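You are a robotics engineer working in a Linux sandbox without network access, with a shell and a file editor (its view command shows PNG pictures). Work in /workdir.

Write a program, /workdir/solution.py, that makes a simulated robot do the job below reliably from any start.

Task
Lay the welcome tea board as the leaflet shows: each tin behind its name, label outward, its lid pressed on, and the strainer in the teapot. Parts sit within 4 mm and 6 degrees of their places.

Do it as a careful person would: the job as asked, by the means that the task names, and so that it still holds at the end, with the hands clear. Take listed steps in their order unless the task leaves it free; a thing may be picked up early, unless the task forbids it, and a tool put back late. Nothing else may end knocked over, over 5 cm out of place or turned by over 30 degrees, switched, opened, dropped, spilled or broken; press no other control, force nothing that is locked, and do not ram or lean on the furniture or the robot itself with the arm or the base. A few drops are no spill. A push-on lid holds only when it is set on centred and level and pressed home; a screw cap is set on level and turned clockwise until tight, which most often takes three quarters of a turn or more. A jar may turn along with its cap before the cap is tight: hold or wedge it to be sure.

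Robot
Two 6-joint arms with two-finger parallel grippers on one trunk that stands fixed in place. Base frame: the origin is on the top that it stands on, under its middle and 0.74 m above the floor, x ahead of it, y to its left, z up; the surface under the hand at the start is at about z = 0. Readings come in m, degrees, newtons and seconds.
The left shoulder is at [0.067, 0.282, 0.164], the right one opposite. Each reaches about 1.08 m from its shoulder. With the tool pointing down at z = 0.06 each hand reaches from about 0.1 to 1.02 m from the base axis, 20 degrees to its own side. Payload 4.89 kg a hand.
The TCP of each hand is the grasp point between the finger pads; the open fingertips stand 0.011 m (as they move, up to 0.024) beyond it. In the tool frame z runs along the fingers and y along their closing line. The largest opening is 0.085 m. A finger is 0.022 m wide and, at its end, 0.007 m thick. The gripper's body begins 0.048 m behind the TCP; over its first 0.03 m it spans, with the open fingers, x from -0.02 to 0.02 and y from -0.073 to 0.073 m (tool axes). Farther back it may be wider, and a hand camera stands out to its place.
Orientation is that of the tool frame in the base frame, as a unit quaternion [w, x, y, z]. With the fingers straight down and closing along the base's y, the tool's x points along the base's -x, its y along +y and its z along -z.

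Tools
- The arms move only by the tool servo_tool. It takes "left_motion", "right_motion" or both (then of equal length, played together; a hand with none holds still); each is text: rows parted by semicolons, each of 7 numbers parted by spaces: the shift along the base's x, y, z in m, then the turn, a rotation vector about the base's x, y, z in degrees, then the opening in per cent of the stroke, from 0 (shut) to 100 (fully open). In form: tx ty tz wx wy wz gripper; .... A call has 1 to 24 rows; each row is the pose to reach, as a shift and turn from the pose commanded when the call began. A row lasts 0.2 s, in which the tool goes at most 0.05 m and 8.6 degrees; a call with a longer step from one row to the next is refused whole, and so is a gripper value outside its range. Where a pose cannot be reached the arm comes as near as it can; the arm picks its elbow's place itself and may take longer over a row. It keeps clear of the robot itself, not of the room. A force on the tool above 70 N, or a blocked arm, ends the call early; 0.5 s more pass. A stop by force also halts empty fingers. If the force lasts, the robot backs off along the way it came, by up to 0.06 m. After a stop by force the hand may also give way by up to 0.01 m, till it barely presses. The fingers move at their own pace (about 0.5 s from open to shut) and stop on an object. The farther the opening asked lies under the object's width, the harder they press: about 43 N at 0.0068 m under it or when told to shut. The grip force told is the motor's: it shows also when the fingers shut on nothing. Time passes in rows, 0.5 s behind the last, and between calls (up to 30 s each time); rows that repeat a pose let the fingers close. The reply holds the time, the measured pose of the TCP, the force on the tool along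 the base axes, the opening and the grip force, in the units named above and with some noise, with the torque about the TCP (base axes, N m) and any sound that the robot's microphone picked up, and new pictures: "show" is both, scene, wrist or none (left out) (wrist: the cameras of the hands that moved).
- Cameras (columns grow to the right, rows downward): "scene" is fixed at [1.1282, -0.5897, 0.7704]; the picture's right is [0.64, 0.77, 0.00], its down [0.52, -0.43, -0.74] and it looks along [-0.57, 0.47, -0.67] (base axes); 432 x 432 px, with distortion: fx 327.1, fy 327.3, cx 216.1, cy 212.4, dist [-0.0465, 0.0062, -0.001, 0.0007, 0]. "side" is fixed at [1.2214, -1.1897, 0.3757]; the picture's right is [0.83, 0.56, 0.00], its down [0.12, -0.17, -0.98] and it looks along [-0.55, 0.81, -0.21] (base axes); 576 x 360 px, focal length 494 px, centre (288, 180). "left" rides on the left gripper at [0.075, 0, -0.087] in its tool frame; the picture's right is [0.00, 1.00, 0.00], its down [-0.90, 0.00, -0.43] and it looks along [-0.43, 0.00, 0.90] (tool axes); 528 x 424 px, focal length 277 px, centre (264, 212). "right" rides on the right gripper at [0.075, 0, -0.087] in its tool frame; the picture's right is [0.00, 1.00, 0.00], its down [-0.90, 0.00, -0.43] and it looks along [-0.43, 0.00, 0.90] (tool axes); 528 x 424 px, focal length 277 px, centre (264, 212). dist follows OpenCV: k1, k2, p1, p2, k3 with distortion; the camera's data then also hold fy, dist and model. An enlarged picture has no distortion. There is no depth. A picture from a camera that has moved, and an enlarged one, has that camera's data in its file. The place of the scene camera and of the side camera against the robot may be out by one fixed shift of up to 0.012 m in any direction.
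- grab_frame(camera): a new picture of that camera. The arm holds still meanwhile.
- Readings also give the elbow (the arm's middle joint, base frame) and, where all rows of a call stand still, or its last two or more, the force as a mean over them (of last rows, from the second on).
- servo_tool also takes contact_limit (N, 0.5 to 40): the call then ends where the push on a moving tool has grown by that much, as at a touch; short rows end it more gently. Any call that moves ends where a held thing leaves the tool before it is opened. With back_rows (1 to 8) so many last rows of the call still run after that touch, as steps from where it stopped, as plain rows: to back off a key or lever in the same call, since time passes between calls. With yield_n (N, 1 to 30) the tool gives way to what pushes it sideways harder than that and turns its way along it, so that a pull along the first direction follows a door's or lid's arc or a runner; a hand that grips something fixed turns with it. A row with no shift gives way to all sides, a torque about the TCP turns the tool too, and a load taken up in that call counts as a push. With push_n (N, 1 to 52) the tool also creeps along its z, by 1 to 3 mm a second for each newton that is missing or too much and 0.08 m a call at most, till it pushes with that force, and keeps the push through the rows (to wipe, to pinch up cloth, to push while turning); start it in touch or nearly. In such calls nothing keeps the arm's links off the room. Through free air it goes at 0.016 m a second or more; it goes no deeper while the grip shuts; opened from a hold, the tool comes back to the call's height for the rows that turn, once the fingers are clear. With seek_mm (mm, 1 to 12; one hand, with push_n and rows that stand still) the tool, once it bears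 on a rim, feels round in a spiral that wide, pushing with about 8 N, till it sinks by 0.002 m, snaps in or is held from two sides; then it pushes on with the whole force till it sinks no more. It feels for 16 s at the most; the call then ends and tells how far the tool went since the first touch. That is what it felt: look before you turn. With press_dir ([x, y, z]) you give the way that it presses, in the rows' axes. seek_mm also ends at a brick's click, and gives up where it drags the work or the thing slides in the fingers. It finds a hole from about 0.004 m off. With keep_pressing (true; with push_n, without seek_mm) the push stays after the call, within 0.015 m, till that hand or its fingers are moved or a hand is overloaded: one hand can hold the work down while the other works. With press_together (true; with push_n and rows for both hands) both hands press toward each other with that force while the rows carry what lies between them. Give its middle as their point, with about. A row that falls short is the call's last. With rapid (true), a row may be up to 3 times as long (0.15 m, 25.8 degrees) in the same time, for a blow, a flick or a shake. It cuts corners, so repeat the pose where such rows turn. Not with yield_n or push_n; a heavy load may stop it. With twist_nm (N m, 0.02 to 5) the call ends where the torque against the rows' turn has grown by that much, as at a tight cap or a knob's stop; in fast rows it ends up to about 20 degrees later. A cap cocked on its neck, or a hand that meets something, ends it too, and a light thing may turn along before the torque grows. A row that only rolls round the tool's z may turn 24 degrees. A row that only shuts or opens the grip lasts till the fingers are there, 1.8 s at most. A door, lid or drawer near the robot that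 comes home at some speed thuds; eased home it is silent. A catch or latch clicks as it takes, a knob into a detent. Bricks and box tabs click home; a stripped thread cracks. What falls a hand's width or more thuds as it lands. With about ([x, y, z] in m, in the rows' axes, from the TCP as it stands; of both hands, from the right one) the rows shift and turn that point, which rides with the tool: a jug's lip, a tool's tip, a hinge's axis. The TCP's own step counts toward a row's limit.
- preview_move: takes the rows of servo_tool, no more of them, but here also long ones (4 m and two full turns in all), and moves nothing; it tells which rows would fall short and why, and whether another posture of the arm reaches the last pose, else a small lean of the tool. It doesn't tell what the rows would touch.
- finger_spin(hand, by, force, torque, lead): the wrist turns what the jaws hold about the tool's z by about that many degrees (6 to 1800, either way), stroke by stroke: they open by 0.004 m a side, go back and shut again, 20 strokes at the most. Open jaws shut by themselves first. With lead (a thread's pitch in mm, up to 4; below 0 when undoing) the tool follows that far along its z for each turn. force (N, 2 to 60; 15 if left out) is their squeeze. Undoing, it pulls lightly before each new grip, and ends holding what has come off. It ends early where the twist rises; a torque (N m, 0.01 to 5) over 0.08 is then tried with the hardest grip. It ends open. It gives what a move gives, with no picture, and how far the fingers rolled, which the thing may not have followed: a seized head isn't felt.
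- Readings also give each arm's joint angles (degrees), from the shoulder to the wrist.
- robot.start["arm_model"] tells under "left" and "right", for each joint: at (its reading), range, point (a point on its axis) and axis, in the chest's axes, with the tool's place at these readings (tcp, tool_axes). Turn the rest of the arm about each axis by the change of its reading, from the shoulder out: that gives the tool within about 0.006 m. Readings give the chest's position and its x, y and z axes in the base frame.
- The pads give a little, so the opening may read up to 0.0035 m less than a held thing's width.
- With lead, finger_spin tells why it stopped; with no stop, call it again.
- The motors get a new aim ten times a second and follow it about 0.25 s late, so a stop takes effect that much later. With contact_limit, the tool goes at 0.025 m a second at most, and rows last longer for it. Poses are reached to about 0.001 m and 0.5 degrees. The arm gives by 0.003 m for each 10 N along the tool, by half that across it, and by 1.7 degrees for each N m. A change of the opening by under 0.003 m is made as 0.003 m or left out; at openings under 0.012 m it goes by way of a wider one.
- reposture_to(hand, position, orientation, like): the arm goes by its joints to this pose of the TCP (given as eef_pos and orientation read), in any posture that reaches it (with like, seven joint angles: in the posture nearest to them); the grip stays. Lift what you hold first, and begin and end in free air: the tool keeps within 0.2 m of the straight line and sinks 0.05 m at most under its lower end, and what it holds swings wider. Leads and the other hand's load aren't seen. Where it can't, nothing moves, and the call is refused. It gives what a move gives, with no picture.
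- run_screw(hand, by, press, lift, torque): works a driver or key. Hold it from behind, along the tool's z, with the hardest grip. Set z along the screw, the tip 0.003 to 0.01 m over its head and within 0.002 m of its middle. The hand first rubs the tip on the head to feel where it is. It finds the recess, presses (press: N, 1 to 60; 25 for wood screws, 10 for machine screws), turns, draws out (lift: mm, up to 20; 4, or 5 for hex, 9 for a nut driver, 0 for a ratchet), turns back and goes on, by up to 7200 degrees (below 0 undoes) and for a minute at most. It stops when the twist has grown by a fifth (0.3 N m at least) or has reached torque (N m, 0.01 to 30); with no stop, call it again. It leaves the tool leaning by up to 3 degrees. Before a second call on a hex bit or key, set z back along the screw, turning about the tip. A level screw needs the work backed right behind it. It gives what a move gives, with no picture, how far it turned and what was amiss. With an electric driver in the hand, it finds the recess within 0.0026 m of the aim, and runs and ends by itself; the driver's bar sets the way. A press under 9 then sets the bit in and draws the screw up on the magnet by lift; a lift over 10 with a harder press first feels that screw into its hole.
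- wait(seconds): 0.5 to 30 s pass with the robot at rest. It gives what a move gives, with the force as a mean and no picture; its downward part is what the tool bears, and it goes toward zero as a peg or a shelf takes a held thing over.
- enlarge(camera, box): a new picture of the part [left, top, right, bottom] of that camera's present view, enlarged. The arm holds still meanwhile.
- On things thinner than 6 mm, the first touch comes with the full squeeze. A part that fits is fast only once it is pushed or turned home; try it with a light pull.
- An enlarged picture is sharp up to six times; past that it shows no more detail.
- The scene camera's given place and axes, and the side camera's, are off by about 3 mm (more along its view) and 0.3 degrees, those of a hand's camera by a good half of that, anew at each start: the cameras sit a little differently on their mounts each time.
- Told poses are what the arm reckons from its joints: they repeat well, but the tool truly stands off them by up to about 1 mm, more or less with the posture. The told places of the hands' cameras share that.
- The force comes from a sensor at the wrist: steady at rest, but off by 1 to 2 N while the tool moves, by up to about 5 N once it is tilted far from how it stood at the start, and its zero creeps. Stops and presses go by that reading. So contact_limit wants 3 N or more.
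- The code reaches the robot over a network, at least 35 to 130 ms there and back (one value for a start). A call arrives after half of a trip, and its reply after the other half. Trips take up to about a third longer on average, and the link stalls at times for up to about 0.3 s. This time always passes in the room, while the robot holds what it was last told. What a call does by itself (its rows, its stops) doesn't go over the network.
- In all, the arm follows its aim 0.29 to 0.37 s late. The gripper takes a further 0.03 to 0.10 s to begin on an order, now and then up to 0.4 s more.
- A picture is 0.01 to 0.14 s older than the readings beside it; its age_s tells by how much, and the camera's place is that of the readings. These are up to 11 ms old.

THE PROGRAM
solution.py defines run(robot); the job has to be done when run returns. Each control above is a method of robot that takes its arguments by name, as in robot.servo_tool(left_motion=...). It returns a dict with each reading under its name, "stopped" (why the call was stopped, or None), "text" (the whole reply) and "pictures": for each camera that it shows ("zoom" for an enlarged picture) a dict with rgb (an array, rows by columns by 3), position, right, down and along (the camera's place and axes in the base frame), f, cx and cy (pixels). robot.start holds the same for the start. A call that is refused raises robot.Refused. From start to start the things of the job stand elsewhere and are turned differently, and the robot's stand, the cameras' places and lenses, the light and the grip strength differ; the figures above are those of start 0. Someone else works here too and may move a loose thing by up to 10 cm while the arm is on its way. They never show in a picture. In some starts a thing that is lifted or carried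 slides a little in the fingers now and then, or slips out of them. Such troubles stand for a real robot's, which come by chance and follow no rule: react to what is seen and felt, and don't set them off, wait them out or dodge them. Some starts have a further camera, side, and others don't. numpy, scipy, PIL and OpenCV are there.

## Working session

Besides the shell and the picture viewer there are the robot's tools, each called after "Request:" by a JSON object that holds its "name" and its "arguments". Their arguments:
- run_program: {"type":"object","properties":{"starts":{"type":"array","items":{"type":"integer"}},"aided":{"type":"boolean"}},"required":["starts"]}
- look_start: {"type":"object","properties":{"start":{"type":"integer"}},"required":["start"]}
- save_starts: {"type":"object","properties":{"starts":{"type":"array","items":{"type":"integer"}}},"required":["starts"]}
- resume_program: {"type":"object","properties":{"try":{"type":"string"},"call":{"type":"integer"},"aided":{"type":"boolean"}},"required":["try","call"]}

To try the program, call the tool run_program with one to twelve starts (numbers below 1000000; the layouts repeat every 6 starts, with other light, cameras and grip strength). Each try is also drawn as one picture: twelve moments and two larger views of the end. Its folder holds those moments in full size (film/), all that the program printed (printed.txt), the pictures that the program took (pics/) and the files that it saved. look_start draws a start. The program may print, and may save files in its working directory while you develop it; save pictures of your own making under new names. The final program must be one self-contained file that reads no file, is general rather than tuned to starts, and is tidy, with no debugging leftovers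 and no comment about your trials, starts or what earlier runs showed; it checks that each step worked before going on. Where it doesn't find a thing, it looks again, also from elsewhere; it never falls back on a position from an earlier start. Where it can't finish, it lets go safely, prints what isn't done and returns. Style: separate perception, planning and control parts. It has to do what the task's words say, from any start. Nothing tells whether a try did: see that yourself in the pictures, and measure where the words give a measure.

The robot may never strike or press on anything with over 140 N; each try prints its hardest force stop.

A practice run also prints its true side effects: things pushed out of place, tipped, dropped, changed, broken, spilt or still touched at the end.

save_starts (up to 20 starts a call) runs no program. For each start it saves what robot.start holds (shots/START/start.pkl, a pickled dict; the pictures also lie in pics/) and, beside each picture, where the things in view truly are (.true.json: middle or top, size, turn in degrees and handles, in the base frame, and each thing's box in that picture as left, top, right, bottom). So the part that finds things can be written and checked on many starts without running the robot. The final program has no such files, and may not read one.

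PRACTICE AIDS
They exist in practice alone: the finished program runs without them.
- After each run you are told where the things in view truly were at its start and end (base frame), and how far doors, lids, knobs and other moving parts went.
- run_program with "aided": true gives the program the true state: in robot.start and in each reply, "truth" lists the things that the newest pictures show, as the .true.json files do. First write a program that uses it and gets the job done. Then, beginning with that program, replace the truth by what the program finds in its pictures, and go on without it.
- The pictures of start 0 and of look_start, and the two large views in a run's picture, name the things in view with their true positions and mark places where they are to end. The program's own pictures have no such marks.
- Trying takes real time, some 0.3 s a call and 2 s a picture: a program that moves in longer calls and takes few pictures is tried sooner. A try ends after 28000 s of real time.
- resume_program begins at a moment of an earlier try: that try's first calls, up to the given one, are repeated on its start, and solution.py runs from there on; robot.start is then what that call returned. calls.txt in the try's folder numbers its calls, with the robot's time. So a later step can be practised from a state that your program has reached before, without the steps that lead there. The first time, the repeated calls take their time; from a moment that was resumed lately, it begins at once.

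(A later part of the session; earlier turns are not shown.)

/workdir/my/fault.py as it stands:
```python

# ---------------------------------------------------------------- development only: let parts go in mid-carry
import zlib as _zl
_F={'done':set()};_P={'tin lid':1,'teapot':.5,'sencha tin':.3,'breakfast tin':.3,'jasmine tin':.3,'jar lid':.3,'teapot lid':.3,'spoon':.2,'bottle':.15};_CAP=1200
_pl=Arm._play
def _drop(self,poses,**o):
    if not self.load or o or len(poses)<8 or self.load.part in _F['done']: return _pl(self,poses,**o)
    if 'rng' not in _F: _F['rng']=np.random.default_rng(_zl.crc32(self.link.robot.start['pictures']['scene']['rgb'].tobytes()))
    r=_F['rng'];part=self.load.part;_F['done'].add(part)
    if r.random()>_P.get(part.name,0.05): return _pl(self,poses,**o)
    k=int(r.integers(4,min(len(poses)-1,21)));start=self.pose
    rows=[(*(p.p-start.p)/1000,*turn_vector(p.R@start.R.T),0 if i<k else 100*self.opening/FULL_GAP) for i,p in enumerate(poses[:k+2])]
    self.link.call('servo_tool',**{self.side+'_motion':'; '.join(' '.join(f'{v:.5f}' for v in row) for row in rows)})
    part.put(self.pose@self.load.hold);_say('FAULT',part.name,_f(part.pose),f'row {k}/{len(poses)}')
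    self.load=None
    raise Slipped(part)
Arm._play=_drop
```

Request:
{"name": "run_program", "arguments": {"starts": [30,31,34,38,39,41], "aided": true}}

```text
start 30: the program ran to its end; ended at 1195 s after 695 calls; force stops 0; side effects: none; picture: runs/028_start30/film.png
truly, at the start (base frame, m): bamboo tea board middle [0.494, -0.08, 0.027], turned 85.0 degrees; small water bottle middle [0.373, -0.503, 0.076], turned 84.0 degrees; small water bottle middle [0.389, -0.348, 0.076], turned 84.0 degrees; sencha tea tin middle [0.377, 0.391, 0.041], turned 89.0 degrees; breakfast tea tin middle [0.374, 0.235, 0.041], turned 89.0 degrees; jasmine tea tin middle [0.375, 0.313, 0.041], turned 89.0 degrees; teapot middle [0.517, -0.442, 0.047], turned 84.0 degrees; tea strainer middle [0.413, -0.429, 0.032], turned 84.0 degrees; teapot lid middle [0.599, -0.523, 0.022], turned 84.0 degrees; tea cup middle [0.456, 0.233, 0.032], turned 89.0 degrees; tea cup middle [0.457, 0.314, 0.032], turned 89.0 degrees; sugar jar middle [0.459, 0.393, 0.029], turned 89.0 degrees; sugar jar lid middle [0.537, 0.348, 0.022], turned 89.0 degrees; sugar spoon middle [0.604, -0.446, 0.064], turned 84.0 degrees; sugar spoon middle [0.611, -0.382, 0.064], turned 84.0 degrees; tin lid middle [0.605, 0.235, 0.013], turned 179.0 degrees
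truly, at the end (base frame, m): bamboo tea board middle [0.494, -0.08, 0.027], turned 85.0 degrees; small water bottle middle [0.401, -0.228, 0.08], turned 84.0 degrees; small water bottle middle [0.409, -0.147, 0.08], turned 80.0 degrees; sencha tea tin middle [0.415, -0.053, 0.045], turned 85.0 degrees; breakfast tea tin middle [0.422, 0.016, 0.045], turned 85.0 degrees; jasmine tea tin middle [0.428, 0.085, 0.045], turned 85.0 degrees; teapot middle [0.544, -0.197, 0.051], turned 85.0 degrees; tea strainer middle [0.544, -0.194, 0.076], turned 84.0 degrees; teapot lid middle [0.545, -0.193, 0.11], turned 84.0 degrees; tea cup middle [0.573, -0.063, 0.036], turned 89.0 degrees; tea cup middle [0.579, 0.005, 0.036], turned 89.0 degrees; sugar jar middle [0.585, 0.072, 0.033], turned 90.0 degrees; sugar jar lid middle [0.585, 0.072, 0.065], turned 87.0 degrees; sugar spoon middle [0.511, -0.026, 0.08], turned 85.0 degrees; sugar spoon middle [0.517, 0.044, 0.08], turned 85.0 degrees; tin lid middle [0.415, -0.053, 0.077], turned -173.0 degrees
trouble: the sencha tin slipped out of the fingers
trouble: the tin lid slipped out of the fingers
trouble: the tin lid slipped out of the fingers
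trouble: the tin lid slipped out of the fingers
trouble: the sugar jar slipped out of the fingers
trouble: the jar lid slipped out of the fingers
the tea board is laid

start 31: the program ran to its end; ended at 2256 s after 1128 calls; force stops 0; side effects: none; picture: runs/028_start31/film.png
truly, at the start (base frame, m): bamboo tea board middle [0.424, -0.077, 0.027], turned 91.0 degrees; small water bottle middle [0.369, -0.512, 0.076], turned 82.0 degrees; small water bottle middle [0.391, -0.358, 0.076], turned 82.0 degrees; sencha tea tin middle [0.395, 0.389, 0.041], turned 83.0 degrees; breakfast tea tin middle [0.376, 0.234, 0.041], turned 83.0 degrees; jasmine tea tin middle [0.385, 0.312, 0.041], turned 83.0 degrees; teapot middle [0.515, -0.457, 0.047], turned 82.0 degrees; tea strainer middle [0.412, -0.44, 0.032], turned 82.0 degrees; teapot lid middle [0.594, -0.54, 0.022], turned 82.0 degrees; tea cup middle [0.457, 0.223, 0.032], turned 83.0 degrees; tea cup middle [0.467, 0.304, 0.032], turned 83.0 degrees; sugar jar middle [0.476, 0.382, 0.029], turned 83.0 degrees; sugar jar lid middle [0.55, 0.33, 0.022], turned 83.0 degrees; sugar spoon middle [0.602, -0.464, 0.064], turned 82.0 degrees; sugar spoon middle [0.611, -0.4, 0.064], turned 82.0 degrees; tin lid middle [0.606, 0.211, 0.013], turned 173.0 degrees
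truly, at the end (base frame, m): bamboo tea board middle [0.424, -0.077, 0.027], turned 91.0 degrees; small water bottle middle [0.209, -0.458, 0.024], turned -149.0 degrees; small water bottle middle [0.345, -0.152, 0.08], turned 82.0 degrees; sencha tea tin middle [0.343, -0.058, 0.045], turned 91.0 degrees; breakfast tea tin middle [0.343, 0.012, 0.045], turned 91.0 degrees; jasmine tea tin middle [0.343, 0.082, 0.045], turned 91.0 degrees; teapot middle [0.485, -0.189, 0.051], turned 90.0 degrees; tea strainer middle [0.485, -0.186, 0.076], turned 67.0 degrees; teapot lid middle [0.486, -0.186, 0.11], turned 83.0 degrees; tea cup middle [0.502, -0.052, 0.036], turned 83.0 degrees; tea cup middle [0.501, 0.016, 0.036], turned 83.0 degrees; sugar jar middle [0.5, 0.084, 0.033], turned 88.0 degrees; sugar jar lid middle [0.501, 0.083, 0.065], turned 83.0 degrees; sugar spoon middle [0.434, -0.022, 0.08], turned 90.0 degrees; sugar spoon middle [0.431, 0.048, 0.08], turned 91.0 degrees; tin lid middle [0.343, 0.012, 0.077], turned -109.0 degrees
trouble: the bottle slipped out of the fingers
trouble: the tin lid slipped out of the fingers
trouble: the tin lid is not where it was
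trouble: the fingers closed to 0 mm on the tin lid
trouble: the tin lid is not where it was
trouble: the tin lid slipped out of the fingers
trouble: the fingers met something at the tin lid
trouble: the fingers met something at the tin lid
trouble: the tin lid slipped out of the fingers
trouble: the tin lid slipped out of the fingers
trouble: the teapot slipped out of the fingers
trouble: the teapot slipped out of the fingers
trouble: the sugar jar slipped out of the fingers
trouble: the spoon slipped out of the fingers
not done: laying the bottle

start 34: the program ran to its end; ended at 1437 s after 713 calls; force stops 0; side effects: none; picture: runs/028_start34/film.png
truly, at the start (base frame, m): bamboo tea board middle [0.495, -0.074, 0.027], turned 84.0 degrees; small water bottle middle [0.406, -0.498, 0.076], turned 90.0 degrees; small water bottle middle [0.406, -0.342, 0.076], turned 90.0 degrees; sencha tea tin middle [0.374, 0.365, 0.041], turned 100.0 degrees; breakfast tea tin middle [0.4, 0.211, 0.041], turned 100.0 degrees; jasmine tea tin middle [0.387, 0.288, 0.041], turned 100.0 degrees; teapot middle [0.543, -0.423, 0.047], turned 90.0 degrees; tea strainer middle [0.438, -0.42, 0.032], turned 90.0 degrees; teapot lid middle [0.633, -0.495, 0.022], turned 90.0 degrees; tea cup middle [0.481, 0.224, 0.032], turned 100.0 degrees; tea cup middle [0.468, 0.304, 0.032], turned 100.0 degrees; sugar jar middle [0.454, 0.381, 0.029], turned 100.0 degrees; sugar jar lid middle [0.539, 0.352, 0.022], turned 100.0 degrees; sugar spoon middle [0.63, -0.418, 0.064], turned 90.0 degrees; sugar spoon middle [0.63, -0.354, 0.064], turned 90.0 degrees; tin lid middle [0.627, 0.254, 0.013], turned -170.0 degrees
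truly, at the end (base frame, m): bamboo tea board middle [0.495, -0.074, 0.027], turned 84.0 degrees; small water bottle middle [0.196, -0.441, 0.024], turned 41.0 degrees; small water bottle middle [0.408, -0.139, 0.08], turned 90.0 degrees; sencha tea tin middle [0.418, -0.046, 0.045], turned 85.0 degrees; breakfast tea tin middle [0.425, 0.024, 0.045], turned 85.0 degrees; jasmine tea tin middle [0.432, 0.093, 0.045], turned 84.0 degrees; teapot middle [0.544, -0.191, 0.051], turned 84.0 degrees; tea strainer middle [0.544, -0.188, 0.076], turned 88.0 degrees; teapot lid middle [0.545, -0.189, 0.11], turned 90.0 degrees; tea cup middle [0.575, -0.056, 0.036], turned -164.0 degrees; tea cup middle [0.582, 0.01, 0.036], turned 176.0 degrees; sugar jar middle [0.588, 0.077, 0.033], turned 99.0 degrees; sugar jar lid middle [0.589, 0.078, 0.065], turned 100.0 degrees; sugar spoon middle [0.509, -0.02, 0.08], turned 84.0 degrees; sugar spoon middle [0.517, 0.05, 0.08], turned 84.0 degrees; tin lid middle [0.418, -0.046, 0.077], turned -31.0 degrees
trouble: the bottle slipped out of the fingers
trouble: the tin lid slipped out of the fingers
trouble: the tin lid slipped out of the fingers
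trouble: the tin lid slipped out of the fingers
trouble: the teapot slipped out of the fingers
trouble: the cup slipped out of the fingers
trouble: the cup slipped out of the fingers
not done: laying the bottle

start 38: the program ran to its end; ended at 1255 s after 725 calls; force stops 0; side effects: none; picture: runs/028_start38/film.png
truly, at the start (base frame, m): bamboo tea board middle [0.466, -0.071, 0.027], turned 94.0 degrees; small water bottle middle [0.404, -0.53, 0.076], turned 93.0 degrees; small water bottle middle [0.396, -0.374, 0.076], turned 93.0 degrees; sencha tea tin middle [0.409, 0.379, 0.041], turned 85.0 degrees; breakfast tea tin middle [0.396, 0.223, 0.041], turned 85.0 degrees; jasmine tea tin middle [0.402, 0.301, 0.041], turned 85.0 degrees; teapot middle [0.537, -0.447, 0.047], turned 93.0 degrees; tea strainer middle [0.432, -0.45, 0.032], turned 93.0 degrees; teapot lid middle [0.631, -0.514, 0.022], turned 93.0 degrees; tea cup middle [0.478, 0.216, 0.032], turned 85.0 degrees; tea cup middle [0.484, 0.296, 0.032], turned 85.0 degrees; sugar jar middle [0.491, 0.375, 0.029], turned 85.0 degrees; sugar jar lid middle [0.566, 0.326, 0.022], turned 85.0 degrees; sugar spoon middle [0.623, -0.437, 0.064], turned 93.0 degrees; sugar spoon middle [0.62, -0.373, 0.064], turned 93.0 degrees; tin lid middle [0.626, 0.208, 0.013], turned 175.0 degrees
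truly, at the end (base frame, m): bamboo tea board middle [0.466, -0.071, 0.027], turned 94.0 degrees; small water bottle middle [0.398, -0.232, 0.08], turned 93.0 degrees; small water bottle middle [0.391, -0.152, 0.08], turned 93.0 degrees; sencha tea tin middle [0.385, -0.058, 0.045], turned 94.0 degrees; breakfast tea tin middle [0.379, 0.013, 0.045], turned 94.0 degrees; jasmine tea tin middle [0.374, 0.082, 0.045], turned 94.0 degrees; teapot middle [0.534, -0.178, 0.051], turned 93.0 degrees; tea strainer middle [0.535, -0.175, 0.076], turned 92.0 degrees; teapot lid middle [0.535, -0.176, 0.11], turned 99.0 degrees; tea cup middle [0.541, -0.041, 0.036], turned 85.0 degrees; tea cup middle [0.536, 0.027, 0.036], turned 85.0 degrees; sugar jar middle [0.532, 0.094, 0.033], turned 86.0 degrees; sugar jar lid middle [0.533, 0.094, 0.065], turned 85.0 degrees; sugar spoon middle [0.475, -0.015, 0.08], turned -86.0 degrees; sugar spoon middle [0.465, 0.054, 0.08], turned 94.0 degrees; tin lid middle [0.385, -0.058, 0.077], turned 160.0 degrees
trouble: the jasmine tin slipped out of the fingers
trouble: the tin lid slipped out of the fingers
trouble: the tin lid slipped out of the fingers
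trouble: the tin lid slipped out of the fingers
trouble: the teapot lid slipped out of the fingers
trouble: the spoon slipped out of the fingers
trouble: the right arm did not arrive: no way there
trouble: the right arm did not arrive: no way there
trouble: the right arm did not arrive: no way there
trouble: the right arm did not arrive: no way there
the tea board is laid

start 39: the program ran to its end; ended at 1343 s after 736 calls; force stops 0; side effects: none; picture: runs/028_start39/film.png
truly, at the start (base frame, m): bamboo tea board middle [0.491, -0.087, 0.027], turned 93.0 degrees; small water bottle middle [0.382, -0.53, 0.076], turned 92.0 degrees; small water bottle middle [0.376, -0.374, 0.076], turned 92.0 degrees; sencha tea tin middle [0.411, 0.353, 0.041], turned 92.0 degrees; breakfast tea tin middle [0.416, 0.197, 0.041], turned 92.0 degrees; jasmine tea tin middle [0.414, 0.275, 0.041], turned 92.0 degrees; teapot middle [0.516, -0.449, 0.047], turned 92.0 degrees; tea strainer middle [0.411, -0.451, 0.032], turned 92.0 degrees; teapot lid middle [0.608, -0.517, 0.022], turned 92.0 degrees; tea cup middle [0.498, 0.199, 0.032], turned 92.0 degrees; tea cup middle [0.495, 0.279, 0.032], turned 92.0 degrees; sugar jar middle [0.493, 0.358, 0.029], turned 92.0 degrees; sugar jar lid middle [0.573, 0.318, 0.022], turned 92.0 degrees; sugar spoon middle [0.602, -0.44, 0.064], turned 92.0 degrees; sugar spoon middle [0.6, -0.376, 0.064], turned 92.0 degrees; tin lid middle [0.647, 0.208, 0.013], turned -178.0 degrees
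truly, at the end (base frame, m): bamboo tea board middle [0.491, -0.087, 0.027], turned 93.0 degrees; small water bottle middle [0.419, -0.244, 0.08], turned 93.0 degrees; small water bottle middle [0.414, -0.166, 0.08], turned 92.0 degrees; sencha tea tin middle [0.409, -0.071, 0.045], turned 93.0 degrees; breakfast tea tin middle [0.406, -0.001, 0.045], turned 93.0 degrees; jasmine tea tin middle [0.403, 0.069, 0.045], turned 93.0 degrees; teapot middle [0.556, -0.196, 0.051], turned 93.0 degrees; tea strainer middle [0.556, -0.194, 0.076], turned 93.0 degrees; teapot lid middle [0.557, -0.194, 0.11], turned 123.0 degrees; tea cup middle [0.567, -0.058, 0.036], turned 93.0 degrees; tea cup middle [0.564, 0.009, 0.036], turned 92.0 degrees; sugar jar middle [0.561, 0.076, 0.033], turned 92.0 degrees; sugar jar lid middle [0.561, 0.076, 0.065], turned 92.0 degrees; sugar spoon middle [0.497, -0.032, 0.08], turned 93.0 degrees; sugar spoon middle [0.496, 0.038, 0.08], turned 93.0 degrees; tin lid middle [0.409, -0.071, 0.077], turned 26.0 degrees
trouble: the sencha tin slipped out of the fingers
trouble: the tin lid slipped out of the fingers
trouble: the tin lid slipped out of the fingers
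trouble: the tin lid slipped out of the fingers
trouble: there is no room to move the tin lid
trouble: there is no room to move the tin lid
trouble: there is no room to move the tin lid
trouble: the teapot lid slipped out of the fingers
not done: laying the tin lid

start 41: the program ran to its end; ended at 1097 s after 649 calls; force stops 0; side effects: none; picture: runs/028_start41/film.png
truly, at the start (base frame, m): bamboo tea board middle [0.486, -0.08, 0.027], turned 92.0 degrees; small water bottle middle [0.407, -0.506, 0.076], turned 86.0 degrees; small water bottle middle [0.417, -0.351, 0.076], turned 86.0 degrees; sencha tea tin middle [0.406, 0.367, 0.041], turned 90.0 degrees; breakfast tea tin middle [0.406, 0.211, 0.041], turned 90.0 degrees; jasmine tea tin middle [0.406, 0.289, 0.041], turned 90.0 degrees; teapot middle [0.549, -0.44, 0.047], turned 86.0 degrees; tea strainer middle [0.444, -0.431, 0.032], turned 86.0 degrees; teapot lid middle [0.634, -0.517, 0.022], turned 86.0 degrees; tea cup middle [0.488, 0.21, 0.032], turned 90.0 degrees; tea cup middle [0.488, 0.291, 0.032], turned 90.0 degrees; sugar jar middle [0.488, 0.37, 0.029], turned 90.0 degrees; sugar jar lid middle [0.567, 0.327, 0.022], turned 90.0 degrees; sugar spoon middle [0.635, -0.44, 0.064], turned 86.0 degrees; sugar spoon middle [0.64, -0.376, 0.064], turned 86.0 degrees; tin lid middle [0.637, 0.215, 0.013], turned -180.0 degrees
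truly, at the end (base frame, m): bamboo tea board middle [0.486, -0.08, 0.027], turned 92.0 degrees; small water bottle middle [0.413, -0.238, 0.08], turned 71.0 degrees; small water bottle middle [0.409, -0.157, 0.08], turned 86.0 degrees; sencha tea tin middle [0.406, -0.063, 0.045], turned 92.0 degrees; breakfast tea tin middle [0.403, 0.007, 0.045], turned 92.0 degrees; jasmine tea tin middle [0.401, 0.077, 0.045], turned 92.0 degrees; teapot middle [0.551, -0.19, 0.051], turned 92.0 degrees; tea strainer middle [0.551, -0.187, 0.076], turned 100.0 degrees; teapot lid middle [0.551, -0.187, 0.11], turned 72.0 degrees; tea cup middle [0.562, -0.052, 0.036], turned 89.0 degrees; tea cup middle [0.56, 0.016, 0.036], turned 91.0 degrees; sugar jar middle [0.558, 0.083, 0.033], turned 91.0 degrees; sugar jar lid middle [0.558, 0.083, 0.065], turned 89.0 degrees; sugar spoon middle [0.496, -0.025, 0.08], turned 92.0 degrees; sugar spoon middle [0.494, 0.046, 0.08], turned 92.0 degrees; tin lid middle [0.406, -0.063, 0.078], turned 177.0 degrees
trouble: the tin lid slipped out of the fingers
trouble: the tin lid slipped out of the fingers
trouble: the tin lid slipped out of the fingers
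trouble: the teapot slipped out of the fingers
trouble: the cup slipped out of the fingers
trouble: the sugar jar is not where it was
the tea board is laid
```

```bash
cd /workdir/my; wc -l src/*; cat build.sh
```

```text
   166 src/a_geometry.py
   465 src/b_catalogue.py
   596 src/c_perception.py
   394 src/d_planning.py
   193 src/e_control.py
   132 src/f_looking.py
   289 src/g_job.py
  2235 total
#!/bin/bash
cd /workdir; case "$1" in final) cat my/src/[a-g]_*.py;; fault) cat my/src/[a-g]_*.py my/dbg.py my/fault.py;; *) cat my/src/[a-g]_*.py my/dbg.py;; esac > solution.py
python3 -c "import ast;ast.parse(open('/workdir/solution.py').read())" && wc -l solution.py
```

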